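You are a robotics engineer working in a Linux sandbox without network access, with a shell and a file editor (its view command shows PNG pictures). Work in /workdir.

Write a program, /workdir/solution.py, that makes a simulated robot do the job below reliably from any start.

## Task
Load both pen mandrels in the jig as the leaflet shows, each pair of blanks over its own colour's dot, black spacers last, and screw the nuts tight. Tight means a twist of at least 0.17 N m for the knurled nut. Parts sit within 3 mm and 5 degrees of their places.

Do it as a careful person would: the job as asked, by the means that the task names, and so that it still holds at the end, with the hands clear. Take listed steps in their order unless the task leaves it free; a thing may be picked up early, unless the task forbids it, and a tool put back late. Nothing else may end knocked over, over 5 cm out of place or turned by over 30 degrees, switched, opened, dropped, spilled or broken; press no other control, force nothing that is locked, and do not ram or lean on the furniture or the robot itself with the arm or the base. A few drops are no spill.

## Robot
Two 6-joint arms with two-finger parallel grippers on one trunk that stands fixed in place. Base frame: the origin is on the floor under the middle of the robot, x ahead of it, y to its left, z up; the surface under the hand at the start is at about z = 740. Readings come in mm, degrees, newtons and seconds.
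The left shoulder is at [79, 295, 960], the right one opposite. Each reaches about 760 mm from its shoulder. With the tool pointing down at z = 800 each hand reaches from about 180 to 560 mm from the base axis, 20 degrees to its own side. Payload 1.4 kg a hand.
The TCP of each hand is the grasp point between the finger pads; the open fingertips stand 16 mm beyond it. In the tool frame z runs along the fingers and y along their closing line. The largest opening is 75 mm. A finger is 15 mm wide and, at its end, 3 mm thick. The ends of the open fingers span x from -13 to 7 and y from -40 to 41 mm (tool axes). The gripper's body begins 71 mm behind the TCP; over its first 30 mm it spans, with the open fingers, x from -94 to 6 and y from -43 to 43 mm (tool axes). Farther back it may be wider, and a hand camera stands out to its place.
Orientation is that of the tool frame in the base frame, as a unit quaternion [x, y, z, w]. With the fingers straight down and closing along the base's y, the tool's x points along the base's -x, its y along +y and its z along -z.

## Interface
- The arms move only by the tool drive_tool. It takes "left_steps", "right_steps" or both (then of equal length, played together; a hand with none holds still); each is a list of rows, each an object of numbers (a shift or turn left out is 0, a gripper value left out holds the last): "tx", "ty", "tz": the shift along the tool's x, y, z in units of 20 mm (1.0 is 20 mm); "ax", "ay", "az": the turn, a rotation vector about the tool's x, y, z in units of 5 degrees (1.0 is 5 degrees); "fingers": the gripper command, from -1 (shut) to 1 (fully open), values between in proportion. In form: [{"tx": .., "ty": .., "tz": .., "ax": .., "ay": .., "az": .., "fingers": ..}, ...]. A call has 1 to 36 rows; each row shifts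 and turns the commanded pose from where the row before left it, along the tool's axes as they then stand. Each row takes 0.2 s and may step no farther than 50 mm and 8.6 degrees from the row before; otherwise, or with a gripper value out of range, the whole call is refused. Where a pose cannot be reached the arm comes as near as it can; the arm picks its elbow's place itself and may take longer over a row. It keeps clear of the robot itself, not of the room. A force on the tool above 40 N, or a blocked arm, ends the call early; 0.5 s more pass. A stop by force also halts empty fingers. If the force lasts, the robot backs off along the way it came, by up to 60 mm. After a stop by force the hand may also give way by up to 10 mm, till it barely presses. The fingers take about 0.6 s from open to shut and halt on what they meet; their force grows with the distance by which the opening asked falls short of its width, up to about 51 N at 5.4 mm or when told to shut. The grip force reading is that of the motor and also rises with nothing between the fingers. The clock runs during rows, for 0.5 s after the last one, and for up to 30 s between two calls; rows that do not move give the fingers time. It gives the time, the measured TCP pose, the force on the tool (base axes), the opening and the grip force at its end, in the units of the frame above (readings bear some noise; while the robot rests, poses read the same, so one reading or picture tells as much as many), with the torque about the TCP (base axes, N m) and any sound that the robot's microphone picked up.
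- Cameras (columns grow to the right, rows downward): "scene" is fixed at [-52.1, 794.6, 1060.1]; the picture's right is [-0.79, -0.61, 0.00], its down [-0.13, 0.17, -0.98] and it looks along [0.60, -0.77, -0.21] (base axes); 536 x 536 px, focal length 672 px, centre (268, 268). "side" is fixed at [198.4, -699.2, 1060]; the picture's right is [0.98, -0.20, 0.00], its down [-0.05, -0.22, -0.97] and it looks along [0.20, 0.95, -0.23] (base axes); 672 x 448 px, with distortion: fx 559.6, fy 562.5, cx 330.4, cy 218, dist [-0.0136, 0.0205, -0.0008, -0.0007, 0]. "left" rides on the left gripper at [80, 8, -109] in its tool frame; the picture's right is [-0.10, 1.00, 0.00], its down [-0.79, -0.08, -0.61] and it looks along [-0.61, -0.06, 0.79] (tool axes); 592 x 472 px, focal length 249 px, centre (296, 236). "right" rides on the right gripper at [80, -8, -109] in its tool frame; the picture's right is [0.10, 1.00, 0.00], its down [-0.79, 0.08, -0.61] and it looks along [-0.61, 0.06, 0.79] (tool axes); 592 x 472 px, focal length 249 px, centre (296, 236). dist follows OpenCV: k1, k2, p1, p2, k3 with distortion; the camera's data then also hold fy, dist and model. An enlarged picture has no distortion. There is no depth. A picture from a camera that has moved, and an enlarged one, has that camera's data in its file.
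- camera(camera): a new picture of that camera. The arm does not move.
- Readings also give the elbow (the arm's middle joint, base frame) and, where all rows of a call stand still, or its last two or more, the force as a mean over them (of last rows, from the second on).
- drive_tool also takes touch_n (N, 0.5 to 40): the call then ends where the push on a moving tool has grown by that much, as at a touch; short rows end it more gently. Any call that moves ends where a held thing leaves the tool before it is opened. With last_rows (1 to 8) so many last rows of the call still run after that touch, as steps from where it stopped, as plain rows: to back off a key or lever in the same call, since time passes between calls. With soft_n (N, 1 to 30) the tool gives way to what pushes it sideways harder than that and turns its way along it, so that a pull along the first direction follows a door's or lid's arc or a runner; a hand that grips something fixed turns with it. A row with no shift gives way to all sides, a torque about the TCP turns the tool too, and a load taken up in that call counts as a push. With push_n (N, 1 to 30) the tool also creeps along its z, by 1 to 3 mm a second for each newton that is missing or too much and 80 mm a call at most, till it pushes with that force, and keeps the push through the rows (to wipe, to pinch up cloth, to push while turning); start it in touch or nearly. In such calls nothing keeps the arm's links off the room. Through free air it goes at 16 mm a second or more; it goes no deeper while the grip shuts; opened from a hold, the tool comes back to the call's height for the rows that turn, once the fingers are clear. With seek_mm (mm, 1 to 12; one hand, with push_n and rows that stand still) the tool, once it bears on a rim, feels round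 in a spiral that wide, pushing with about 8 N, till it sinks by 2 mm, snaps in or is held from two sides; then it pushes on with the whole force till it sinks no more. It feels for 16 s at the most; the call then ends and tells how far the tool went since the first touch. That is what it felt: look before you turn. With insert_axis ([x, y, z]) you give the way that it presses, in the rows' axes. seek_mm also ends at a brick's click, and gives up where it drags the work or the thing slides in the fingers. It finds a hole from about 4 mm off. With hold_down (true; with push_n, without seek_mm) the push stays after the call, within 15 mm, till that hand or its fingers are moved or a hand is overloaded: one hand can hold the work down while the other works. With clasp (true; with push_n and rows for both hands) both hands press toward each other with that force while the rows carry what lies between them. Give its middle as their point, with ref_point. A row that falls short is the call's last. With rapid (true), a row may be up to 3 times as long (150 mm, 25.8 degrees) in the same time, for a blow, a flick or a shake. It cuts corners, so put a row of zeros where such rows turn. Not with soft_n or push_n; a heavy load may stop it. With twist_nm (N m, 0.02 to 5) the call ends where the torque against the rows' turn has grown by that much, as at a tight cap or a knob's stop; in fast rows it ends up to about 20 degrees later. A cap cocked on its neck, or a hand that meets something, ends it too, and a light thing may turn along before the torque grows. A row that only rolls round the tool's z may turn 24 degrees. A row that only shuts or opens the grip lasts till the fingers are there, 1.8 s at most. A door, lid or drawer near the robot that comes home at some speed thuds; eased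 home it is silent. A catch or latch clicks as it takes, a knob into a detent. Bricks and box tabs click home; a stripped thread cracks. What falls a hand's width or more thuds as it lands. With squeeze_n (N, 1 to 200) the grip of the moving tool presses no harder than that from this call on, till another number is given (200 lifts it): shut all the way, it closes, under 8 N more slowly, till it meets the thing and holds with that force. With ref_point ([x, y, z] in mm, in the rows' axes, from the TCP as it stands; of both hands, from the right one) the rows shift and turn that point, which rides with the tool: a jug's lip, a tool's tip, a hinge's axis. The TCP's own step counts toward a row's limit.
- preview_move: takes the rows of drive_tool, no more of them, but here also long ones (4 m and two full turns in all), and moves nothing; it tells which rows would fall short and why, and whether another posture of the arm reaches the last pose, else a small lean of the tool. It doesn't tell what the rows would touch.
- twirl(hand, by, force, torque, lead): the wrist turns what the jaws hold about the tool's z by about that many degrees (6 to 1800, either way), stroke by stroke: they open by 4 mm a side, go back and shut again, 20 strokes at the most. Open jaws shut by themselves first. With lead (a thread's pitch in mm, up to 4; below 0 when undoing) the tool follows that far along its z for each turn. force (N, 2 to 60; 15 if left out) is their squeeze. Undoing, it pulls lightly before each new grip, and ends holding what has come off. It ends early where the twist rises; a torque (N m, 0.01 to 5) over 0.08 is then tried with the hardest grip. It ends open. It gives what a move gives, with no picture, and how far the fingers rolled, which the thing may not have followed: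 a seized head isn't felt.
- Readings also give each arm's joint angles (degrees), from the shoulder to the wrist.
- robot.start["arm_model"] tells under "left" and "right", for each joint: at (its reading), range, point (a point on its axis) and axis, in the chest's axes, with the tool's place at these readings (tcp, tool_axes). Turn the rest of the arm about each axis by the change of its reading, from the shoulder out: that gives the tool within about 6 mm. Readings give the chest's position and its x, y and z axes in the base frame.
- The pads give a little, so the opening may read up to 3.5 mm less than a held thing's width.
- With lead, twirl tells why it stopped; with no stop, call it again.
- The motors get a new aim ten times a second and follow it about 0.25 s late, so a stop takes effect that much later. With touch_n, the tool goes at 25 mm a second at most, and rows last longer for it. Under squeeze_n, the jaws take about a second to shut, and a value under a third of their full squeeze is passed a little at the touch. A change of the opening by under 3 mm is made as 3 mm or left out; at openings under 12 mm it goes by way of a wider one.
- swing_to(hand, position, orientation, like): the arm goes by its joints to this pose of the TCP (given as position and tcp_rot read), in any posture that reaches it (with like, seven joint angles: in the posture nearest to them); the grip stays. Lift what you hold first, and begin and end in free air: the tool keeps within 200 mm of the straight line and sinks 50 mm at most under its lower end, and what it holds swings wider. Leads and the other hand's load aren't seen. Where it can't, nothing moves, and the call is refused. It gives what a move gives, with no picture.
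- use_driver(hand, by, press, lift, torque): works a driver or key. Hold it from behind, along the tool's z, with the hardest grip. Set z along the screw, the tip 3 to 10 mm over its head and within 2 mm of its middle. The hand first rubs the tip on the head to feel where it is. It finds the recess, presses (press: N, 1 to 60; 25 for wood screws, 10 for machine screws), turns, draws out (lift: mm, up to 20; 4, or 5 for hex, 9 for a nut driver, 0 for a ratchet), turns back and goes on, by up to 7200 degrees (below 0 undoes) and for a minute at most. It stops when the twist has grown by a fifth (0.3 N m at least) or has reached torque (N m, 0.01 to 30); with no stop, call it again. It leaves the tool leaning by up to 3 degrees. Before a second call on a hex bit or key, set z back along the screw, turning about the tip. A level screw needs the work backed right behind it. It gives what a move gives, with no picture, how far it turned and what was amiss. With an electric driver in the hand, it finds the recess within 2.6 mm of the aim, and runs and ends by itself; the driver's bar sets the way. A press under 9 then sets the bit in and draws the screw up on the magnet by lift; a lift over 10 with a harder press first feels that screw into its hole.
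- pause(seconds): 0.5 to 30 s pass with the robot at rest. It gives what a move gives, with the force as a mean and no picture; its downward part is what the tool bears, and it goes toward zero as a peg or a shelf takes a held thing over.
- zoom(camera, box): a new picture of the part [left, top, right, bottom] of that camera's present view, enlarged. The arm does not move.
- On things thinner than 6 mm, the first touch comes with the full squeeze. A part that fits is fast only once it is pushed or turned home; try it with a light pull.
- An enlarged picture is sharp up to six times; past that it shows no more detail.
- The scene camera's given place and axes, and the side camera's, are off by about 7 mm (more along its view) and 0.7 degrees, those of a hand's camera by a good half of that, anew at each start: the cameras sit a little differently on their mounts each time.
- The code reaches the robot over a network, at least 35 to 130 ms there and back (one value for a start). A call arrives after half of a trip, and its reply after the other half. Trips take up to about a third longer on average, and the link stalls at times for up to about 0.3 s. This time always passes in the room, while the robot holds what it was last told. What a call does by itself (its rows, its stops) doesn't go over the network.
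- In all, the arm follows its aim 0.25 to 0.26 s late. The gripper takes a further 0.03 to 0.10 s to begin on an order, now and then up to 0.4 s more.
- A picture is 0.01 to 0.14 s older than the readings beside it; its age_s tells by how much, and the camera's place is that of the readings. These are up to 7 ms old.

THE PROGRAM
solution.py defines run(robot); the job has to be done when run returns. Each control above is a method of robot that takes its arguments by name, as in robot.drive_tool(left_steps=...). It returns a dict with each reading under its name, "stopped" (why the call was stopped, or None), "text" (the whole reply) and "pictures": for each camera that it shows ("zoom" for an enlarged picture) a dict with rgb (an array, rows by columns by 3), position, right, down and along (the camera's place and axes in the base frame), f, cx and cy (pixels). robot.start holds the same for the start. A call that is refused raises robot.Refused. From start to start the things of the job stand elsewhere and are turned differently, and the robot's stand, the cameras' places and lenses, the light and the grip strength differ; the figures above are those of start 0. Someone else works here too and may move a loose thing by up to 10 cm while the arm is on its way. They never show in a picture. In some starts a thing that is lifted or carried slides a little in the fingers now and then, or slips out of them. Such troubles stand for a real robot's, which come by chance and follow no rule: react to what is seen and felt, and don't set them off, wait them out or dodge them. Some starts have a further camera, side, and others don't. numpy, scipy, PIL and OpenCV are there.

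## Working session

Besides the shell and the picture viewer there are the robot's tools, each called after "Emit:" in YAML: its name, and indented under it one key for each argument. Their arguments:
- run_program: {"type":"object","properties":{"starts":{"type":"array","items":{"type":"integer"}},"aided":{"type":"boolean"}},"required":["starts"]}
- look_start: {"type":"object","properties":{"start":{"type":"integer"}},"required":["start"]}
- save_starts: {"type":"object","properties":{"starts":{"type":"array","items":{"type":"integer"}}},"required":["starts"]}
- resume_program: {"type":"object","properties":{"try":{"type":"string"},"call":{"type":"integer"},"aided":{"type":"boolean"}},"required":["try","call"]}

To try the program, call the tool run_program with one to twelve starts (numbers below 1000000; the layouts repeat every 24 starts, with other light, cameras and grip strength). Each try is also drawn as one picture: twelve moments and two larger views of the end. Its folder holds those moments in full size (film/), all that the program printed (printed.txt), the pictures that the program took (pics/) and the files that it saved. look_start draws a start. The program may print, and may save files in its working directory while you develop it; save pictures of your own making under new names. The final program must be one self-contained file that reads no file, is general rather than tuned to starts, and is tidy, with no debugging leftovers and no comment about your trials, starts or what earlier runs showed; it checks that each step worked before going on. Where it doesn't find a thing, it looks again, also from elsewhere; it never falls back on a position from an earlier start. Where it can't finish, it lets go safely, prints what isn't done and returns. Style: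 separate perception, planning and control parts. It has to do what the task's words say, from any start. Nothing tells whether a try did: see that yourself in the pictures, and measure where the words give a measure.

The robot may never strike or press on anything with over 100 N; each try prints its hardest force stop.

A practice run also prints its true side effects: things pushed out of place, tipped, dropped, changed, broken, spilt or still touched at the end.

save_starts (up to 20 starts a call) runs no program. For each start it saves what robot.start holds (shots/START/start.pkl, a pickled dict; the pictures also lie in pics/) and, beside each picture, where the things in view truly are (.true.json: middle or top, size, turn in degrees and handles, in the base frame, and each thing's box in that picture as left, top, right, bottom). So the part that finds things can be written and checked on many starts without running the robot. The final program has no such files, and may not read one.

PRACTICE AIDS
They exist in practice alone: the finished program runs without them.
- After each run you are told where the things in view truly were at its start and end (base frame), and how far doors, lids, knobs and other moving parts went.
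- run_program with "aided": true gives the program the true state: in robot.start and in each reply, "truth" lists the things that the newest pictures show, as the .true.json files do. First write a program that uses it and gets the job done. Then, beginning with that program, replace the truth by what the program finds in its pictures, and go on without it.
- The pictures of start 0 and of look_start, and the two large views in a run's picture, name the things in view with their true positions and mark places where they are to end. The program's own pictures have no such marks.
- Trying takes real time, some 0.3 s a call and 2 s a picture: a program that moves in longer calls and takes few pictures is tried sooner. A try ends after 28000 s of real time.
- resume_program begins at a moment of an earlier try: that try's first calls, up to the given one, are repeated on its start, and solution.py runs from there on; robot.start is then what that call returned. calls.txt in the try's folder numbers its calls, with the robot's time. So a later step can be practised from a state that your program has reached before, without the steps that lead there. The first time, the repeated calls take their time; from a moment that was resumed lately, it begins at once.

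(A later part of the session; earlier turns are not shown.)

```bash
cd /workdir; wc -l src/*; cat src/a_base*.py
```

```text
   203 src/a_base.py
   763 src/b_perception.py
   213 src/c_calibration.py
   574 src/d_planning.py
   260 src/e_control.py
   139 src/f_survey.py
   366 src/g_skills.py
   111 src/h_job.py
  2629 total
"""Load two pen mandrels in their jig and screw the nuts tight.

Lengths are in mm and angles in degrees, in the robot's base frame.  The file has four parts:
perception, the arms' calibration, planning and control, followed by the job itself.
"""
from contextlib import suppress
from copy import copy
from dataclasses import dataclass, field, replace
from functools import cached_property, partial
from itertools import combinations, product

import cv2
import numpy as np
from scipy.sparse.csgraph import dijkstra
from scipy.spatial.transform import Rotation

# ======================================================================================
# Dimensions of the kit and of the hand
# ======================================================================================

TABLE = 740.0
AREA = ((190.0, 760.0), (-680.0, 680.0))                         # the table within the arms' reach
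UP = np.array([0.0, 0.0, 1.0])

PARTS = {"steel": (6.5, 11.0), "brass": (8.0, 12.0), "spacer": (7.5, 16.0), "nut": (12.5, 11.0),
         "yellow": (9.5, 50.0), "purple": (9.5, 50.0)}           # half width and height
BLANKS = ("yellow", "purple")
COUNTS = {"steel": 4, "brass": 2, "spacer": 2, "nut": 2, "yellow": 2, "purple": 2}
ORDER = ("mandrel", "steel", "blank", "brass", "blank", "steel", "spacer", "nut")
WEIGHTS = {"steel": 0.08, "brass": 0.16, "spacer": 0.1, "nut": 0.4, "yellow": 0.2, "purple": 0.2, "mandrel": 2.0}
CHAMFERS = {"steel": 0.45, "brass": 0.5, "spacer": 0.5, "nut": 0.9}
BLANK_CHAMFERS = (1.1, 0.6)                              # along it, and round its ends
BORE, BORE_MOUTH = 3.3, 4.15

JIG_HEIGHT, JIG_HALF, JIG_FOOT = 67.0, (33.0, 85.0), (47.0, 99.0)
SOCKET_OFFSET, SOCKET_MOUTH, DOT_OFFSET, DOT_RADIUS = 55.0, 13.3, 23.5, 6.5
RACK_HEIGHT, RACK_HALF, RACK_FOOT, RACK_PITCH = 56.0, (56.0, 23.0), (80.0, 36.0), 68.0
FOOT_HEIGHT, RACK_SEAT = 8.0, 11.0
SOCKET_DEPTH, HEX_TURN = 10.0, 0.0

MANDREL, SHANK, COLLAR_TOP, FIRST_SEAT = 240.0, 46.0, 72.0, 73.5   # measured from its lower end
THREAD, PITCH, NUT_START = 16.0, 1.0, 228.5
ROD_RADIUS, COLLAR_FLAT, SHANK_RADIUS, SHANK_END = 3.1, 11.0, 8.75, 7.7

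HEIGHTS = {"jig": JIG_HEIGHT, "rack": RACK_HEIGHT, "socket": 0.0, "mandrel": MANDREL,
           **{kind: height for kind, (_, height) in PARTS.items()}}

FULL_GAP = 75.0


class Trouble(Exception):
    """A step did not work."""


class Unseen(Trouble):
    """A look did not show what it should."""


class Barred(Trouble):
    """An arm finds no way to a pose."""


class Stopped(Trouble):
    """The robot ended a move early."""


class Retry(Trouble):
    """A step did not work, but the map is still right."""


class Hopeless(Exception):
    """The job can't be finished."""


# ======================================================================================
# Geometry
# ======================================================================================

def unit(v):
    return v / (np.linalg.norm(v, axis=-1, keepdims=True) + 1e-12)


def turned(vector):
    """Matrices of rotation vectors that are given in degrees."""
    vector = np.asarray(vector, float)
    flat = Rotation.from_rotvec(np.radians(vector.reshape(-1, 3))).as_matrix()
    return flat.reshape(vector.shape + (3,))


def turn_of(matrix):
    """Rotation vectors, in degrees, of matrices."""
    flat = Rotation.from_matrix(matrix.reshape(-1, 3, 3)).as_rotvec(degrees=True)
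    return flat.reshape(matrix.shape[:-1])


def yawed(angle):
    return turned(np.multiply.outer(angle, UP))


def heading(angle):
    return yawed(angle)[..., 0]


def bearing(v):
    return np.degrees(np.arctan2(v[..., 1], v[..., 0]))


def wrap(angle, period=360.0):
    return (angle + period / 2) % period - period / 2


def evenly(limit, step):
    """Values from -limit to limit, about step apart, with zero among them."""
    count = int(limit / step + 0.5)
    return np.arange(-count, count + 1) * limit / max(count, 1)


def level_distance(a, b):
    return np.linalg.norm((np.asarray(a) - b)[..., :2], axis=-1)


def tool_axes(azimuth, tilt, spin=0.0):
    """The tool leaning by tilt from straight down toward azimuth, then rolled by spin."""
    return (yawed(azimuth) @ turned(np.multiply.outer(180.0 - np.asarray(tilt), [0, 1, 0]))
            @ yawed(spin))


def pose_of(place, axes):
    """Homogeneous matrices of places and axes."""
    place, axes = np.asarray(place, float), np.asarray(axes, float)
    pose = np.zeros(np.broadcast_shapes(place.shape[:-1], axes.shape[:-2]) + (4, 4))
    pose[..., :3, :3], pose[..., :3, 3], pose[..., 3, 3] = axes, place, 1.0
    return pose


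def shifted(pose, shift):
    return pose_of(pose[..., :3, 3] + shift, pose[..., :3, :3])


def swung(pose, centre, angles):
    """A pose turned about the upright through centre, rising and sinking as on the thread."""
    return pose_of(centre + np.multiply.outer(angles, UP) * PITCH / 360, yawed(angles)) @ shifted(pose, -centre)


def carried(pose, points):
    """Points given in a pose's own axes, in the frame of that pose."""
    return points @ np.swapaxes(pose[..., :3, :3], -1, -2) + pose[..., None, :3, 3]


def difference(goal, pose):
    """The shift and the turn that take pose to goal."""
    turn = turn_of(goal[..., :3, :3] @ np.swapaxes(pose[..., :3, :3], -1, -2))
    return np.concatenate([goal[..., :3, 3] - pose[..., :3, 3], turn], -1)


@dataclass(eq=False)
class Body:
    """A rigid thing; `at` is the middle of its lower face."""
    kind: str
    at: np.ndarray
    axes: np.ndarray = field(default_factory=lambda: np.eye(3))
    score: float = 0.0
    colours: tuple = ()
    feature: object = None                               # the piece of it that is looked for, if not all
    pivot: float = None                                  # the height of that piece

    def point(self, local):
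        return self.at + np.asarray(local, float) @ self.axes.T

    def local(self, point):
        return (point - self.at) @ self.axes

    @property
    def yaw(self):
        return bearing(self.axes[:, 0])

    @property
    def lying(self):
        return abs(self.axes[2, 2]) < 0.5

    @property
    def height(self):
        return HEIGHTS[self.kind]

    @property
    def middle(self):
        return self.point([0, 0, self.height / 2 if self.pivot is None else self.pivot])

    @property
    def top(self):
        return self.point([0, 0, self.height])

    @property
    def pose(self):
        return pose_of(self.at, self.axes)

    def moved(self, shift, turn=(0, 0, 0)):
        """A copy that is shifted, and turned about its middle."""
        turn = turned(turn)
        return replace(self, at=self.middle + shift + turn @ (self.at - self.middle), axes=turn @ self.axes)

    def posed(self, pose):
        return replace(self, at=pose[:3, 3].copy(), axes=pose[:3, :3].copy())
```

```bash
cd /workdir; cat src/b_perception*.py
```

```text
# ======================================================================================
# Perception
# ======================================================================================

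def sample(image, pixels):
    """The image's values at any array of pixel places; zero outside of it."""
    flat = pixels.reshape(-1, 2).astype(np.float32)
    count = len(flat)
    width = max(1, min(count, 4096))
    padded = np.zeros((count + -count % width, 2), np.float32)
    padded[:count] = flat
    values = cv2.remap(image, padded.reshape(-1, width, 2), None, cv2.INTER_LINEAR)
    return values.reshape(len(padded), -1)[:count].reshape(pixels.shape[:-1] + image.shape[2:])


class Edges:
    """Strength and direction of the colour edges in an image."""

    def __init__(self, rgb, mask):
        self.colour = cv2.GaussianBlur(np.log(rgb.astype(np.float32) + 20), (0, 0), 1.0)
        across = cv2.Sobel(self.colour, -1, 1, 0, scale=1 / 8)
        down = cv2.Sobel(self.colour, -1, 0, 1, scale=1 / 8)
        add = np.ones((1, 3), np.float32)
        xx, yy, xy = (cv2.transform(p, add) for p in (across * across, down * down, across * down))
        self.tensor = np.dstack([xx, yy, xy])
        self.noise = float(max(6 * np.median((xx + yy)[::5, ::5]), 2e-4))
        self.direction = np.dstack([xx - yy, 2 * xy]) / (xx + yy + self.noise)[..., None]
        if mask is not None:
            self.direction[mask > 0] = 0

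    def agreement(self, pixels, normals):
        """Near 1 where an edge runs across the normal, near 0 on plain or jumbled ground."""
        seen, x, y = sample(self.direction, pixels), normals[..., 0], normals[..., 1]
        return seen[..., 0] * (x * x - y * y) + seen[..., 1] * 2 * x * y

    def nearest(self, pixels, normals, reach):
        """How far along each normal the next edge lies, and how clear it is."""
        steps = np.arange(-reach, reach + 0.01, 0.5)
        tensor = sample(self.tensor, pixels[:, None] + normals[:, None] * steps[:, None])
        x, y = normals[:, :1], normals[:, 1:]
        slope = np.sqrt(np.maximum(0, tensor[..., 0] * x * x + tensor[..., 1] * y * y
                                   + 2 * tensor[..., 2] * x * y))
        peaks = np.zeros_like(slope)
        inner = slope[:, 1:-1]
        peaks[:, 1:-1] = inner * ((inner >= slope[:, :-2]) & (inner > slope[:, 2:]))
        merit = peaks / (peaks + 2 * self.noise ** 0.5) * np.exp(-0.85 * (steps / reach) ** 2)
        best, rows = np.clip(merit.argmax(1), 1, len(steps) - 2), np.arange(len(pixels))
        a, b, c = (slope[rows, best + k] for k in (-1, 0, 1))
        between = np.clip(0.5 * (a - c) / np.minimum(a - 2 * b + c, -1e-9), -1, 1)
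        power = peaks[rows, best] ** 2
        return steps[best] + 0.5 * between, power / (power + self.noise)


class View:
    """A picture with the pose of its camera; `mask` is set where the hand hides the scene."""

    def __init__(self, picture):
        self.rgb = np.asarray(picture["rgb"])
        self.focal = picture["f"]
        self.centre = np.array([picture["cx"], picture["cy"]]) - 0.5
        self.pose = pose_of(picture["position"],
                            turned(turn_of(np.c_[picture["right"], picture["down"], picture["along"]])))
        self.mask = None

    eye = property(lambda self: self.pose[:3, 3])
    axes = property(lambda self: self.pose[:3, :3])
    size = property(lambda self: np.array(self.rgb.shape[1::-1]))

    @cached_property
    def edges(self):
        return Edges(self.rgb, self.mask)

    def forget(self):
        self.__dict__.pop("edges", None)

    def cut(self, points, border=25):
        """The part of the view round these points; None if few of them are in it."""
        shown = self.shows(points)
        if shown.mean() < 0.3:
            return None
        pixels = self.project(points[shown])
        low = np.maximum(pixels.min(0) - border, 0).astype(int)
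        window = tuple(slice(low[k], int(pixels[:, k].max() + border)) for k in (1, 0))
        part = copy(self)
        part.forget()
        part.rgb, part.centre = self.rgb[window], self.centre - low
        part.mask = None if self.mask is None else self.mask[window].copy()
        return part

    def reduced(self, share):
        """The same view with fewer pixels."""
        small, size = copy(self), np.round(self.size * share).astype(int)
        small.forget()
        small.rgb = cv2.resize(self.rgb, size, interpolation=cv2.INTER_AREA)
        small.mask = None if self.mask is None else cv2.resize(self.mask, size, interpolation=cv2.INTER_AREA)
        small.focal, small.centre = self.focal * size[0] / self.size[0], (self.centre + 0.5) * size / self.size - 0.5
        return small

    def hide(self, points):
        """Mask what lies behind the hull of these points."""
        if self.mask is None:
            self.mask = np.zeros(self.rgb.shape[:2], np.uint8)
        if self.depth(points).min() > 10:
            cv2.fillConvexPoly(self.mask, cv2.convexHull(self.project(points).astype(np.int32)), 255)

    def depth(self, points):
        return (points - self.eye) @ self.axes[:, 2]

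    def project(self, points):
        local = (points - self.eye) @ self.axes
        return self.centre + self.focal * local[..., :2] / np.maximum(local[..., 2:], 1.0)

    def ray(self, pixels):
        slope = (np.asarray(pixels, float) - self.centre) / self.focal
        return np.concatenate([slope, np.ones_like(slope[..., :1])], -1) @ self.axes.T

    def at_height(self, pixels, height):
        ray = self.ray(pixels)
        return self.eye + ray * (height - self.eye[2]) / np.minimum(ray[..., 2:], -1e-3)

    def open_at(self, pixels):
        inside = ((pixels > 2) & (pixels < self.size - 3)).all(-1)
        return inside if self.mask is None else inside & (sample(self.mask, pixels) == 0)

    def shows(self, points):
        return self.open_at(self.project(points)) & (self.depth(points) > 20)

    def trace(self, points, tangents):
        """Pixels and normals of a contour."""
        pixels = self.project(points)
        along = unit(self.project(points + 0.05 * tangents) - pixels)
        return pixels, np.stack([-along[..., 1], along[..., 0]], -1)


# ---- Contours: points with tangents in a thing's own axes, as seen from an eye ---------

def arc(radius, height, count, middle=0.0, half=180.0, centre=(0.0, 0.0)):
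    angle = np.radians(middle + half * (2 * (np.arange(count) + 0.5) / count - 1))
    cos, sin = np.cos(angle), np.sin(angle)
    return np.c_[centre[0] + radius * cos, centre[1] + radius * sin, np.full(count, height),
                 -sin, cos, np.zeros(count)]


def line(start, end, count):
    start, way = np.array(start, float), np.subtract(end, start)
    share = (np.arange(count)[:, None] + 0.5) / count
    return np.c_[start + way * share, np.tile(unit(way), (count, 1))]


def flanks(radius, low, high, eye, count):
    """The two lines that bound a cylinder."""
    half = np.arccos(min(1.0, radius / np.hypot(*eye[:2])))
    angles = np.arctan2(eye[1], eye[0]) + np.array([-half, half])
    return [line([x, y, low], [x, y, high], count)
            for x, y in zip(radius * np.cos(angles), radius * np.sin(angles))]


def polygon(flat, sides, centre=(0.0, 0.0)):
    """Corners of a regular polygon that has a side facing along y."""
    angle = np.pi / 2 + (np.arange(sides) + 0.5) * 2 * np.pi / sides
    return centre + np.c_[np.cos(angle), np.sin(angle)] * flat / np.cos(np.pi / sides)


def prism(corners, low, high, eye, count, upright, rounding=0.0):
    """The visible rims and the bounding edges of a prism."""
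    following = np.roll(corners, -1, 0)
    way = following - corners
    facing = (eye[0] - corners[:, 0]) * way[:, 1] - (eye[1] - corners[:, 1]) * way[:, 0] > 0
    lines = []
    for i, (a, b) in enumerate(zip(corners, following)):
        lines += [line([*a, z], [*b, z], count)
                  for z, exposed in ((high, eye[2] > high), (low, eye[2] < low))
                  if exposed or facing[i]]
        if facing[i] != facing[i - 1]:
            a = a - rounding * unit(a)
            lines.append(line([*a, low], [*a, high], upright))
    return lines


def rims(profile, eye, count):
    """The edges of a turned shape that face the eye; its profile runs outward, up and inward."""
    faces, lines = unit(np.diff(profile, axis=0)), []
    for corner, pair in zip(profile[1:], zip(faces, faces[1:])):
        ring = arc(*corner, count)
        sight = unit(eye - ring[:, :3])
        outward = sight[:, 0] * ring[:, 4] - sight[:, 1] * ring[:, 3]
        lines.append(ring[np.maximum(*[rise * outward - run * sight[:, 2] for run, rise in pair]) > 0.03])
    return lines


def outer_lines(profile, eye, count):
    """The lines that bound a slender turned shape on both sides."""
    side = unit(np.cross(UP, eye))
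    return [line(sign * r * side + low * UP, sign * s * side + high * UP, count)
            for (r, low), (s, high) in zip(profile, profile[1:]) for sign in (-1, 1)]


def outline(corners, eye, spacing):
    """The lines that bound a convex shape."""
    rays = corners - eye
    ahead = unit(rays.mean(0))
    flat = rays @ np.linalg.svd(ahead[None])[2][1:].T / (rays @ ahead)[:, None]
    ring = corners[cv2.convexHull(flat.astype(np.float32), returnPoints=False).ravel()]
    counts = (np.linalg.norm(np.roll(ring, -1, 0) - ring, axis=1) / spacing).astype(int)
    return [line(a, b, count) for a, b, count in zip(ring, np.roll(ring, -1, 0), counts) if count > 1]


def part_contour(kind, eye, detail):
    radius, height = PARTS[kind]
    toward = bearing(eye)
    if kind in BLANKS and detail > 2:
        side, end = BLANK_CHAMFERS
        section = np.array([(x * a, y * b) for x, y in product((1, -1), repeat=2)
                            for a, b in ((radius, radius - side), (radius - side, radius))])
        lines = outline(np.vstack([np.c_[section * (1 - inset / radius), np.full(8, z)] for inset, z
                                   in ((end, 0), (0, end), (0, height - end), (end, height))]), eye, 1.3)
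    elif kind in BLANKS:
        lines = prism(polygon(radius, 4), 0.1, height - 0.1, eye, 4 * detail, 9 * detail, 0.4)
    elif detail > 2:
        inner, low, high = radius - CHAMFERS[kind], CHAMFERS[kind], height - CHAMFERS[kind]
        lines = flanks(radius, low, high, eye, 4 * detail) + rims(
            [(0, 0), (inner, 0), (radius, low), (radius, high), (inner, height), (0, height)], eye, 16 * detail)
    else:
        half = np.degrees(np.arccos(min(1.0, radius / np.hypot(*eye[:2]))))
        lines = flanks(radius, 0.5, height - 0.5, eye, 4 * detail)
        for z, exposed in ((height - 0.15, eye[2] > height), (0.15, eye[2] < 0)):
            lines.append(arc(radius - 0.15, z, 20 * detail) if exposed
                         else arc(radius - 0.15, z, 10 * detail, toward, half))
    for z, inward in ((height, -0.85), (0.0, 0.85)):
        steepness = (z - eye[2]) * np.sign(inward) / np.hypot(*eye[:2])
        if steepness > 0.04 and detail == 1:
            lines.append(arc((BORE + BORE_MOUTH) / 2, z + inward / 2, 8))
        elif steepness > 0.04:
            lines += [arc(BORE_MOUTH, z, 6 * detail)] + [arc(BORE, z + inward, 3 * detail, toward + 180, 70)] * int(steepness > 0.2)
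    return lines


def tip_contour(eye, detail, bare):
    """The upper end of a mandrel, down to the height bare."""
    shoulder = MANDREL - THREAD
    thread = [(3.0 if k % 2 else 2.47, MANDREL - 1.1 - k * PITCH / 2) for k in range(28, -1, -1)]
    lines = outer_lines(thread, eye, 1) + outer_lines([thread[-1], (1.92, MANDREL)], eye, detail)
    lines += rims([thread[-1], (1.92, MANDREL), (0, MANDREL)], eye, 6 * detail)
    lines.append(arc(ROD_RADIUS, shoulder, 5 * detail, bearing(eye), 70))
    if bare < shoulder - 3:
        lines += flanks(ROD_RADIUS, bare, shoulder, eye, int((shoulder - bare) * detail / 3))
    return lines


def raised_contour(eye, detail, kind, low):
    """A part that sits on a mandrel from the height low on."""
    return [edge + np.r_[low * UP, 0, 0, 0] for edge in part_contour(kind, eye - low * UP, detail)]


def collar_contour(eye, detail, sunk=0.0):
    """A mandrel's hexagon, less what is sunk in a socket, with a piece of its rod."""
    corners, lines = polygon(COLLAR_FLAT, 6), flanks(ROD_RADIUS, COLLAR_TOP + 2, COLLAR_TOP + 24, eye, 5 * detail)
    lines += [edge for edge in prism(corners, SHANK + 0.5 + sunk, COLLAR_TOP - 2, eye, 2 * detail, 6 * detail)
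              if not sunk or edge[-1, 2] > SHANK + 1 + sunk]
    return lines + [edge for edge in prism(corners * 0.84, COLLAR_TOP - 0.1, COLLAR_TOP, eye, 2 * detail, 1)
                    if len(edge) > 1 and edge[0, 2] > COLLAR_TOP - 0.05]


def shank_contour(eye, detail):
    """A mandrel's hexagon and the taper under it."""
    return (collar_contour(eye, detail) + [arc(SHANK_END, 0.3, 6 * detail, bearing(eye), 80)]
            + outer_lines([(SHANK_END, 1), (SHANK_RADIUS - 0.1, SHANK - 5)], eye, 10 * detail))


def rod_contour(eye, detail, low):
    """A piece of a mandrel's bare rod, as long as its hexagon."""
    return flanks(ROD_RADIUS, low, low + COLLAR_TOP - SHANK, eye, 10 * detail)


def socket_contour(eye, detail):
    """The chamfered mouth of a socket, with its dot."""
    lines = [arc(DOT_RADIUS, 0, 10 * detail, centre=(-DOT_OFFSET, 0))]
    for flat, z in ((SOCKET_MOUTH, 0.0), (SOCKET_MOUTH - 2, -2.0)):
        corners = polygon(flat, 6)
        lines += [line([*a, z], [*b, z], 3 * detail) for a, b in zip(corners, np.roll(corners, -1, 0))
                  if z == 0 or unit(a + b) @ unit(eye[:2]) < -0.3]
    return lines


def jig_contour(eye, detail):
    x, y = JIG_HALF
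    z = JIG_HEIGHT - 0.8
    lines = [line([s * x, 4 - y, z], [s * x, y - 4, z], 12 * detail) for s in (-1, 1)]
    for side in (-1, 1):
        lines.append(line([4 - x, side * y, z], [x - 4, side * y, z], 6 * detail))
        lines.append(arc(DOT_RADIUS, JIG_HEIGHT, 12 * detail, centre=(-DOT_OFFSET, side * SOCKET_OFFSET)))
        corners = polygon(SOCKET_MOUTH, 6, np.array([0, side * SOCKET_OFFSET]))
        lines += [line([*a, JIG_HEIGHT], [*b, JIG_HEIGHT], 2 * detail)
                  for a, b in zip(corners, np.roll(corners, -1, 0))]
    return lines


def whole(body, eye, detail):
    if body.kind == "jig":
        return jig_contour(eye, detail)
    if body.kind == "socket":
        return socket_contour(eye, detail)
    if body.kind == "mandrel":
        return flanks(ROD_RADIUS, COLLAR_TOP + 3, MANDREL - THREAD, eye, 12 * detail)
    return part_contour(body.kind, eye, detail)


def contour(body, eye, detail=1):
    """Points and tangents, in the base frame, of the edges that a body shows to an eye."""
    eye = body.local(eye)
    lines = np.vstack(body.feature(eye, detail) if body.feature else whole(body, eye, detail))
    return body.point(lines[:, :3]), lines[:, 3:] @ body.axes.T


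def collar_of(mandrel, sunk=0.0):
    return replace(mandrel, feature=partial(collar_contour, sunk=sunk), pivot=60.0)
< truncated lines 318-483 >
...                  + [arc(radius * 0.9, height * z, 5, toward, 55) for z in (0.3, 0.5, 0.7)])
    pixels = view.project(body.point(inside[:, :3]))
    shown = view.open_at(pixels)
    own = np.median(sample(view.edges.colour, pixels[shown] if shown.any() else pixels), 0)
    table = table_colour(view)
    rim = view.project(body.at + np.vstack([arc(radius + gap, 0, 16)[:, :3] for gap in (5, 11)]))
    around = sample(view.edges.colour, rim)
    light, yellow, purple = tint(around - table)
    bare = (light > -0.6) & (np.abs(yellow) < 0.17) & (np.abs(purple) < 0.08)
    return (*tint(own - (np.median(around[bare], 0) if bare.sum() > 5 else table)), bare.mean())


def kinds_for(light, yellow, purple):
    if yellow > 0.38 and purple < 0.05:
        return ("brass", "nut", "yellow")
    if purple > 0.17 and yellow < 0.2:
        return ("purple",)
    if abs(purple) < 0.14 and -0.25 < yellow < 0.33:
        return ("spacer",) if light < -0.8 else ("steel",)
    return ()


# ---- Finding the loose parts -----------------------------------------------------------

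def ring_kernel(radius):
    """Weights that sum up the edge directions round a circle."""
    half = int(radius + 2)
    x, y = np.meshgrid(*[np.arange(-half, half + 1.0)] * 2)
    band = np.maximum(0, 1 - np.abs(np.hypot(x, y) - radius) / 1.2)
    angle = 2 * np.arctan2(y, x)
    return [(band * wave(angle) / band.sum()).astype(np.float32) for wave in (np.cos, np.sin)]


def round_marks(view, height, cell=0.8, range_=520.0):
    """Pixels where a bore or a small round face may lie on a level plane."""
    border = np.stack(np.meshgrid(*[np.linspace(0, n, 24) for n in view.size]), -1).reshape(-1, 2)
    ground = view.at_height(border, height)
    ground = ground[level_distance(ground, view.eye) < range_]
    if len(ground) < 20:
        return np.zeros((0, 2))
    xs, ys = (np.arange(ground[:, k].min() - 10, ground[:, k].max() + 10, cell) for k in (0, 1))
    corner = np.array([xs[0], ys[0], height]) - view.eye
    lens = np.array([[view.focal, 0, view.centre[0]], [0, view.focal, view.centre[1]], [0, 0, 1]])
    warp = lens @ view.axes.T @ np.c_[[cell, 0, 0], [0, cell, 0], corner]
    plan = cv2.warpPerspective(cv2.GaussianBlur(view.rgb, (0, 0), 0.6), warp, (len(xs), len(ys)),
                               flags=cv2.INTER_LINEAR | cv2.WARP_INVERSE_MAP,
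                               borderMode=cv2.BORDER_REPLICATE)
    colour = np.log(plan.astype(np.float32) + 20)
    across, down = (cv2.Sobel(colour, -1, *order, scale=1 / 8) for order in ((1, 0), (0, 1)))
    add = np.ones((1, 3), np.float32)
    xx, yy, xy = (cv2.transform(p, add) for p in (across * across, down * down, across * down))
    total = xx + yy + view.edges.noise * 1.5
    cos, sin = (xx - yy) / total, 2 * xy / total

    def rings(*radii):
        return np.max([cv2.filter2D(cos, -1, a) + cv2.filter2D(sin, -1, b)
                       for a, b in (ring_kernel(r / cell) for r in radii)], 0)

    bore, rim = rings(3.4, 4.4), rings(6.3, 7.5)
    merit = np.maximum(np.maximum(bore, rim), 0.65 * (bore + rim))
    rows, columns = np.nonzero((merit > 0.5) & (merit == cv2.dilate(merit, np.ones((11, 11)))))
    order = np.argsort(-merit[rows, columns])[:70]
    places = np.c_[xs[columns], ys[rows], np.full(len(rows), height)][order]
    return view.project(places[view.shows(places) & (level_distance(places, view.eye) < range_)])


def settle(body, view, slack=0.1):
    """Fit a part in one view, letting its distance vary by the share slack, and rate it."""
    distance = np.linalg.norm(body.middle - view.eye)
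    spread = [slack * distance] * 3 + [0, 0, 20 if body.kind in BLANKS else 0]
    detail = 1 if view.focal / distance < 3 else 2
    body = fit(body, [view], spread, (3, 2, 2), detail)
    body.score = match(body, view, 1, 0.75) or 0.0
    *colour, bare = colour_of(body, view)
    if body.kind not in kinds_for(*colour) or bare < 0.3:
        body.score = 0.0
    return body


def find_parts(view, least=0.6):
    """The parts that stand on the table in this view."""
    table, found = table_colour(view), []
    for pixel in round_marks(view, TABLE + 12):
        face = view.project(view.at_height(pixel, TABLE + 12) + arc(5.8, 0, 12)[:, :3])
        light, yellow, purple = tint(np.median(sample(view.edges.colour, face), 0) - table)
        kinds = kinds_for(light, yellow, purple)
        if kinds == ("steel",):
            kinds += ("spacer",)
        if light > 0.1:                                  # a face that mirrors a lamp
            kinds = ("steel", "brass", "nut")
        tried = []
        for kind in kinds:
            height = PARTS[kind][1]
            body = Body(kind, view.at_height(pixel, TABLE + height) - height * UP)
            body = slide(body, view, 3, (0.92, 1.0, 1.08), np.outer(range(0, 90 if kind in BLANKS else 1, 10), UP))
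            if body.score > least - 0.25:
                tried.append(settle(body, view))
        found += sorted(tried, key=lambda b: -b.score)[:1]
    kept = []
    for body in sorted(found, key=lambda b: -b.score):
        pixel = view.project(body.middle)
        place = view.at_height(pixel, TABLE + body.height / 2)
        scale = view.depth(place) / view.depth(body.middle)
        body.at = place - UP * body.height / 2
        if body.score > least and 0.8 < scale < 1.25 and all(
                level_distance(body.at, other.at) > 12 for other in kept):
            kept.append(body)
    return kept


# ---- Finding a thing that has gone astray -----------------------------------------------

def find_patches(view):
    """The small things that stand out from the table in a view, as (pixel, kinds that they may be)."""
    ground = np.log(cv2.medianBlur(view.rgb, 81) + np.float32(20))
    contrast = np.abs(view.edges.colour - ground).max(-1) * (view.mask == 0)
    sharp = (view.edges.tensor[..., :2].sum(-1) > 4 * view.edges.noise) & (view.mask == 0)
    count, labels = cv2.connectedComponents(cv2.morphologyEx((contrast > 0.14).astype(np.uint8), cv2.MORPH_CLOSE, np.ones((5, 5))))
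    table, patches = table_colour(view), []
    for label in np.flatnonzero(np.bincount(labels[sharp], minlength=count)[1:] > 25) + 1:
        rows, columns = np.nonzero(labels == label)
        pixel = np.average(np.c_[columns, rows], 0, contrast[rows, columns] ** 2)
        area = len(rows) * (view.depth(view.at_height(pixel, TABLE)) / view.focal) ** 2
        light, yellow, purple = tint(sample(ground, pixel) - table)
        if 40 < area < 4000 and light > -0.6 and abs(yellow) < 0.2 and abs(purple) < 0.1:
            colours = (view.edges.colour - ground)[rows, columns]
            own = kinds_for(*tint(np.median(colours[contrast[rows, columns] >= np.median(contrast[rows, columns])], 0)))
            patches.append((pixel, own if set(own) - {"steel", "spacer"} else ("steel", "spacer", "mandrel")))
    return patches


def resting_poses(kind):
    """The ways in which a thing can rest at the origin of the table; one that lies has its y downward."""
    if kind == "mandrel":
        body, rest, angles = replace(shank_of(Body(kind, np.zeros(3))), pivot=59.0), COLLAR_FLAT, np.arange(0.0, 360, 8)
    else:
        body, rest, angles = Body(kind, np.zeros(3)), PARTS[kind][0], np.arange(0.0, 180, 10)
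    lying = [body.moved(rest * UP - body.middle, turn_of(yawed(angle) @ turned([-90, 0, 0]))) for angle in angles]
    return lying + [body.moved(0.0, angle * UP) for angle in range(0, 90 if kind in BLANKS else kind in PARTS, 10)]


def identify(kind, view, place):
    """The likeliest pose of a thing of this kind that rests on the table, and is seen toward place."""
    coarse, pixel, tried = view.reduced(min(1.0, 2 * view.depth(place) / view.focal)), view.project(place), []
    for body in resting_poses(kind):
        body = body.moved(view.at_height(pixel, TABLE + body.middle[2]) - body.middle)
        tried.append((slide(body, coarse, 20, detail=2), body.middle[2]))
    found = []
    for rough, height in sorted(tried, key=lambda pair: -pair[0].score)[:4]:
        body = locate(rough, view, 2, 6 * UP * (rough.lying or kind in BLANKS))
        rests = view.at_height(view.project(body.middle), height)
        found.append(body.moved(rests - body.middle))
        found[-1].score *= abs(view.depth(rests) / view.depth(body.middle) - 1) < 0.12
    best = max(found, key=lambda body: body.score)
    best.score *= kind == "mandrel" or kind in kinds_for(*colour_of(best, view)[:3])
    return best


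# ---- Finding the jig and the mandrels --------------------------------------------------

def views_of(body, views):
    cuts = [view.cut(contour(body, view.eye)[0]) for view in views]
    return [cut for cut in cuts if cut is not None]


def confirm(body, views, spread, reaches=(6, 4, 3, 2)):
    """Fit a body to all views that show it, and rate it by the better half of them."""
    cuts = views_of(body, views)
    body = fit(body, cuts, spread, reaches)
    scores = sorted(match(body, cut, 1, 0.3) or 0.0 for cut in cuts)
    body.score = float(np.mean(scores[len(scores) // 2:])) if scores else 0.0
    return body


def dots(view):
    """Places on the level of the jig's plate where the view shows a yellow or a purple dot."""
    _, yellow, purple = tint(view.edges.colour - table_colour(view))
    places = []
    for blobs in ((yellow > 0.75) & (purple < -0.2), (purple > 0.25) & (yellow < 0.1)):
        _, _, stats, pixels = cv2.connectedComponentsWithStats(blobs.astype(np.uint8))
        corners = view.at_height(pixels[1:, None] + [[0, 0], [1, 0], [0, 1]], TABLE + JIG_HEIGHT)
        cell = np.abs(np.cross(corners[:, 1] - corners[:, 0], corners[:, 2] - corners[:, 0])[:, 2])
        share = stats[1:, cv2.CC_STAT_AREA] * cell / (np.pi * DOT_RADIUS ** 2)
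        places.append(corners[(share > 0.5) & (share < 1.7), 0])
    view.forget()
    return places


def find_jig(views):
    """The jig, with its y toward the purple dot; None if it is not seen."""
    tried = []
    for view in views:
        for yellow, purple in product(*dots(view)):
            if abs(level_distance(yellow, purple) - 2 * SOCKET_OFFSET) < 8:
                for side in (1, -1):
                    axes = yawed(bearing(purple - yellow) - 90 * side)
                    at = (yellow + purple) / 2 + axes @ [DOT_OFFSET, 0, -JIG_HEIGHT]
                    jig = fit(Body("jig", at, axes), [view], [4, 4, 4, 0, 0, 3], (6, 4, 3, 2))
                    jig.score, jig.colours = match(jig, view, 1, 0.5) or 0.0, ("yellow", "purple")[::side]
                    tried.append(jig)
        view.forget()
    best = max(tried, key=lambda jig: jig.score, default=None)
    return confirm(best, views, [4, 4, 3, 0, 0, 3]) if best and best.score > 0.5 else None


def find_rods(views, count, cell=3.0):
    """The likeliest places of upright mandrels, voted for by the upright edges in the views."""
    xs, ys = np.arange(*AREA[0], cell), np.arange(*AREA[1], cell)
    grid = np.stack(np.meshgrid(xs, ys, [0.0], indexing="ij"), -1).reshape(-1, 3).astype(np.float32)
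    votes, chances = np.zeros(len(grid)), np.zeros(len(grid))
    for view in views:
        blurred = cv2.GaussianBlur(view.edges.direction, (0, 0), 2.5)
        near = np.nonzero(view.shows(grid + (TABLE + 110) * UP))[0]
        for height in np.arange(90, 200, 12):
            pixels, normals = view.trace(grid[near] + (TABLE + height) * UP, UP)
            shown, (x, y), seen = view.open_at(pixels), normals.T, sample(blurred, pixels)
            votes[near] += shown * np.clip(seen[:, 0] * (x * x - y * y) + 2 * seen[:, 1] * x * y, 0, 0.5)
            chances[near] += shown
        view.forget()
    merit = (votes / (chances + 8)).reshape(len(xs), len(ys))
    peaks = np.flatnonzero(merit == cv2.dilate(merit, np.ones((13, 13))))
    return grid[peaks[np.argsort(-merit.ravel()[peaks])[:count]]]


def find_mandrels(views):
    """The two mandrels and their rack; None if they are not seen."""
    rods = [confirm(Body("mandrel", place + (TABLE + RACK_SEAT) * UP), views, [3, 3, 0, 0, 0, 0])
            for place in find_rods(views, 6)]
    pairs = [(a, b) for a, b in combinations(rods, 2)
             if abs(level_distance(a.at, b.at) - RACK_PITCH) < 7 and min(a.score, b.score) > 0.4]
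    if not pairs:
        return None
    a, b = max(pairs, key=lambda pair: pair[0].score + pair[1].score)
    axes = yawed(bearing(b.at - a.at))
    return replace(a, axes=axes), replace(b, axes=axes), Body("rack", (a.at + b.at) / 2 - RACK_SEAT * UP, axes)


# ---- Other things on the table ---------------------------------------------------------

def find_clutter(views, explained, cell=4.0):
    """Circles (place, radius) over the large patches that no view shows as bare table."""
    xs, ys = np.arange(AREA[0][0] + 60, AREA[0][1], cell), np.arange(*AREA[1], cell)
    cells = np.stack(np.meshgrid(xs, ys, TABLE, indexing="ij"), -1)[:, :, 0]
    seen, bare = np.zeros(cells.shape[:2], bool), explained(cells)
    for view in views:
        pixels = view.project(cells)
        shown = (view.shows(cells) & (pixels[..., 1] < 0.8 * view.size[1])
                 & (level_distance(cells, view.eye) < 2.5 * (view.eye[2] - TABLE)))
        light, yellow, purple = tint(sample(view.edges.colour, pixels) - table_colour(view))
        seen |= shown
        bare |= shown & (light > -0.55) & (np.abs(yellow) < 0.17) & (np.abs(purple) < 0.08)
        view.forget()
    covered = cv2.medianBlur((seen & ~bare).astype(np.uint8), 5)
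    depth, circles = cv2.distanceTransform(np.pad(covered, 1), cv2.DIST_L2, 5)[1:-1, 1:-1] * cell, []
    while depth.max() > 18 and len(circles) < 14:
        index = np.unravel_index(depth.argmax(), depth.shape)
        circles.append((cells[index], depth[index]))
        depth[level_distance(cells, cells[index]) + depth < depth[index] + 14] = 0
    return circles


# ---- The hand's own fingertips ---------------------------------------------------------

def find_fingertips(views, expected):
    """Pixels of the two dark fingertips, in views that differ only in what lies behind them."""
    grey = np.percentile([cv2.cvtColor(view.rgb, cv2.COLOR_RGB2GRAY) for view in views], 80, axis=0)
    tips = []
    for column, row in expected.astype(int):
        top, left = max(row - 60, 0), column - 70
        patch = grey[top:, left:column + 70]
        dark, light = np.percentile(patch, 3), np.median(patch)
        cover = np.clip((light - patch) / (light - dark) * 1.6 - 0.3, 0, 1)
        _, labels = cv2.connectedComponents((cover > 0.5).astype(np.uint8))
        finger = labels == np.bincount(labels[-1], minlength=2)[1:].argmax() + 1
        cover *= cv2.dilate(finger.astype(np.uint8), np.ones((3, 3)))
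        if not 200 < cover.sum() < 6000:
            return None
        end = np.interp(30.0, cover.sum(1).cumsum(), np.arange(len(cover)) + 0.5)
        cap = cover[:int(end) + 6].sum(0)
        tips.append([left + cap @ np.arange(len(cap)) / cap.sum(), top + end])
    return np.array(tips)
```

```bash
cd /workdir; sed -n 315,486p src/b_perception.py
```

```text
def collar_of(mandrel, sunk=0.0):
    return replace(mandrel, feature=partial(collar_contour, sunk=sunk), pivot=60.0)


def shank_of(mandrel):
    return replace(mandrel, feature=shank_contour, pivot=45.0)


# ---- Matching contours with pictures ---------------------------------------------------

def match(body, view, detail=1, least=0.6):
    """How well the picture shows the body's contour; None if too little of it is in view."""
    points, tangents = contour(body, view.eye, detail)
    shown = view.shows(points)
    if shown.mean() < least:
        return None
    return float(view.edges.agreement(*view.trace(points, tangents))[shown].mean())


def fit(body, views, spread, reaches=(4, 3, 2, 2), detail=2):
    """Move a body so that its contour lies on the edges in the views.

    spread tells how far the pose may be off: three shifts and three turns about its middle.
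    """
    spread = np.maximum(np.array(spread, float), 1e-4)
    moved = np.zeros(6)
    for reach in reaches:
        slopes, gaps, weights = [np.zeros((0, 6))], [[]], [[]]
        for view in views:
            points, tangents = contour(body, view.eye, detail)
            shown = view.shows(points)
            if shown.sum() < 6:
                continue
            points = points[shown]
            pixels, normals = view.trace(points, tangents[shown])
            gap, weight = view.edges.nearest(pixels, normals, reach)
            local = (points - view.eye) @ view.axes
            inward = -(normals * local[:, :2]).sum(1) / local[:, 2]
            shift = (np.c_[normals, inward] * view.focal / local[:, 2:]) @ view.axes.T
            slopes.append(np.c_[shift, np.radians(np.cross(points - body.middle, shift))])
            gaps.append(gap)
            weights.append(weight)
        slope, gap, weight = np.vstack(slopes), np.concatenate(gaps), np.concatenate(weights)
        step = np.zeros(6)
        for scale in (reach, reach / 2, reach / 3, reach / 3):
            trust = 0.3 * weight / (1 + ((gap - slope @ step) / scale) ** 2)
            step = np.linalg.solve((slope.T * trust) @ slope + np.diag(spread ** -2.0),
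                                   (slope.T * trust) @ gap - moved / spread ** 2)
        moved += step
        body = body.moved(step[:3], step[3:])
    return body


def slide(body, view, radius, scales=(1.0,), turns=((0, 0, 0),), detail=1):
    """Search radius pixels round the body's place in one view; scales move it along the line of sight."""
    steps = np.arange(-int(radius), int(radius) + 1)
    shifts = np.stack(np.meshgrid(steps, steps), -1).reshape(-1, 2).astype(np.float32)
    middle = view.project(body.middle)
    best = replace(body, score=-1.0)
    for turn in turns:
        trial = body.moved(0.0, turn)
        pixels, normals = view.trace(*contour(trial, view.eye, detail))
        for scale in scales:
            tried = (middle + (pixels - middle) * scale).astype(np.float32) + shifts[:, None]
            scores = view.edges.agreement(tried, normals.astype(np.float32)).mean(1)
            k = scores.argmax()
            if scores[k] > best.score:
                place = view.eye + view.ray(middle + shifts[k]) * view.depth(body.middle) / scale
                best = replace(trial.moved(place - body.middle), score=float(scores[k]))
    return best


def locate(body, view, radius, turning=(0, 0, 0), farther=0.03, tipping=0.0):
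    """Find a body in a close view: within radius mm, a turn either way and a share of its distance."""
    depth, turning = view.depth(body.middle), np.array(turning, float)
    turns = np.outer(evenly(np.linalg.norm(turning), 3.0), unit(turning))
    thread = body.kind == "mandrel" and (body.pivot or 0) > MANDREL - THREAD
    coarse = view.reduced(min(1.0, (6.0 if thread else 2.5) * depth / view.focal))
    rough = slide(body, coarse, radius * coarse.focal / depth, 1 + evenly(farther, 0.015 if thread else 0.03), turns, 2)
    spread = [3, 3, 3, *np.maximum(np.abs(turning) / 2, [tipping, tipping, 0])]
    first = fit(rough, [coarse], spread, (2, 2), 2)
    ray = (first.middle - view.eye) / view.depth(first.middle)
    starts = [first] + [first.moved(view.eye + ray * (depth + change) - first.middle) for change in (-2.5, 0, 2.5)]
    sides, rise = ((-0.4, 0.4), PITCH) if thread else ((0.0,), 0.5)
    best = replace(first, score=-1.0)
    for _ in range(4):                                   # a fit may lock onto a chamfer, or a thread's wrong turn
        found = [fit(start, [view], spread, (3, 2, 2) if thread else (4, 3, 2, 2), 3) for start in starts]
        for trial in found:
            trial.score = match(trial, view, 3, 0.5) or 0.0
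        before, best = best.score, max(found + [best], key=lambda trial: trial.score)
        if best.score < before + 0.015:
            break
        starts = [best.moved(view.axes @ [side, up * rise, 0] + ray * change) for side, up, change
                  in product(sides, (-1, 0, 1), (-2.2, 2.2) if thread else (-2.5, 0, 2.5))]
    return best


def find_collar(mandrel, pinch, hinge, view):
    """A held mandrel that may have slid through the pinch, and swung about the hinge through it."""
    coarse, tried = view.reduced(min(1.0, 2.5 * view.depth(pinch) / view.focal)), []

    def merit(trial):
        return trial.score - 0.012 * np.linalg.norm(turn_of(trial.axes @ mandrel.axes.T))

    for held_at, swing in product(range(85, 170, 4), evenly(24, 6)):
        axes = turned(swing * hinge) @ mandrel.axes
        trial = replace(mandrel, at=pinch - held_at * axes[:, 2], axes=axes)
        if view.shows(trial.point([0, 0, SHANK])):
            tried.append(replace(slide(collar_of(trial), coarse, 6), feature=mandrel.feature))
    found = [locate(trial, view, 1.5, farther=0.0, tipping=2.0) for trial in sorted(tried, key=merit)[-3:]]
    return max(found, key=merit, default=replace(mandrel, score=0.0))


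def shows_bare_rod(mandrel, pinch, view):
    """Whether the view shows nothing but rod far under the pinch."""
    low = mandrel.local(pinch)[2] - 76
    rod = replace(mandrel, feature=partial(rod_contour, low=low), pivot=low + 13)
    return slide(rod, view.reduced(min(1.0, 2.5 * view.depth(pinch) / view.focal)), 14, 1 + evenly(0.24, 0.06)).score > 0.75


@dataclass
class Fix:
    """A body as one look found it; its place is less sure along the line of sight than across it."""
    body: Body
    sight: np.ndarray
    along: float = 1.0
    view: View = None

    def weight(self, blur):
        """blur is how far the hand's readings may have strayed since the look."""
        across, along = 0.12 ** 2 + blur ** 2, self.along ** 2 + blur ** 2
        return np.eye(3) / across + np.outer(self.sight, self.sight) * (1 / along - 1 / across)


def combined(fixes, blur=0.8):
    """The body of the last fix, moved to the place that fits them all."""
    weights = np.array([fix.weight(blur * (fix is not fixes[-1])) for fix in fixes])
    places = np.array([fix.body.middle for fix in fixes])
    trust = np.ones(len(fixes))
    for _ in range(4):
        place = np.linalg.solve(np.einsum("n,nij->ij", trust, weights), np.einsum("n,nij,nj->i", trust, weights, places))
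        trust = 1 / (1 + np.einsum("ni,nij,nj->n", places - place, weights, places - place) / 5)
    return fixes[-1].body.moved(place - places[-1])


# ---- Colours ---------------------------------------------------------------------------

def tint(colour):
    """Brightness, yellowness and purpleness of a colour given as logarithms over the table's."""
    red, green, blue = np.moveaxis(colour, -1, 0)
    return (red + green + blue) / 3, (red + green) / 2 - blue, (red + blue) / 2 - green


def table_colour(view):
    """The commonest pale, plain colour in the view."""
    colour = view.edges.colour[::6, ::6].reshape(-1, 3)
    light, yellow, purple = tint(colour)
    plain = np.linalg.norm(view.edges.direction[::6, ::6], axis=-1).ravel() < 0.3
    pale = plain & (light > np.percentile(light, 90) - 0.45) & (yellow < 0.4) & (np.abs(purple) < 0.15)
    return np.median(colour[pale] if pale.sum() > 20 else colour, 0)


def colour_of(body, view):
    """The tint of a part against the table round it."""
    radius, height = PARTS[body.kind]
    toward = bearing(body.local(view.eye))
    inside = np.vstack([arc((radius + BORE_MOUTH) / 2, height, 10)]
                       + [arc(radius * 0.9, height * z, 5, toward, 55) for z in (0.3, 0.5, 0.7)])
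    pixels = view.project(body.point(inside[:, :3]))
    shown = view.open_at(pixels)
    own = np.median(sample(view.edges.colour, pixels[shown] if shown.any() else pixels), 0)
```

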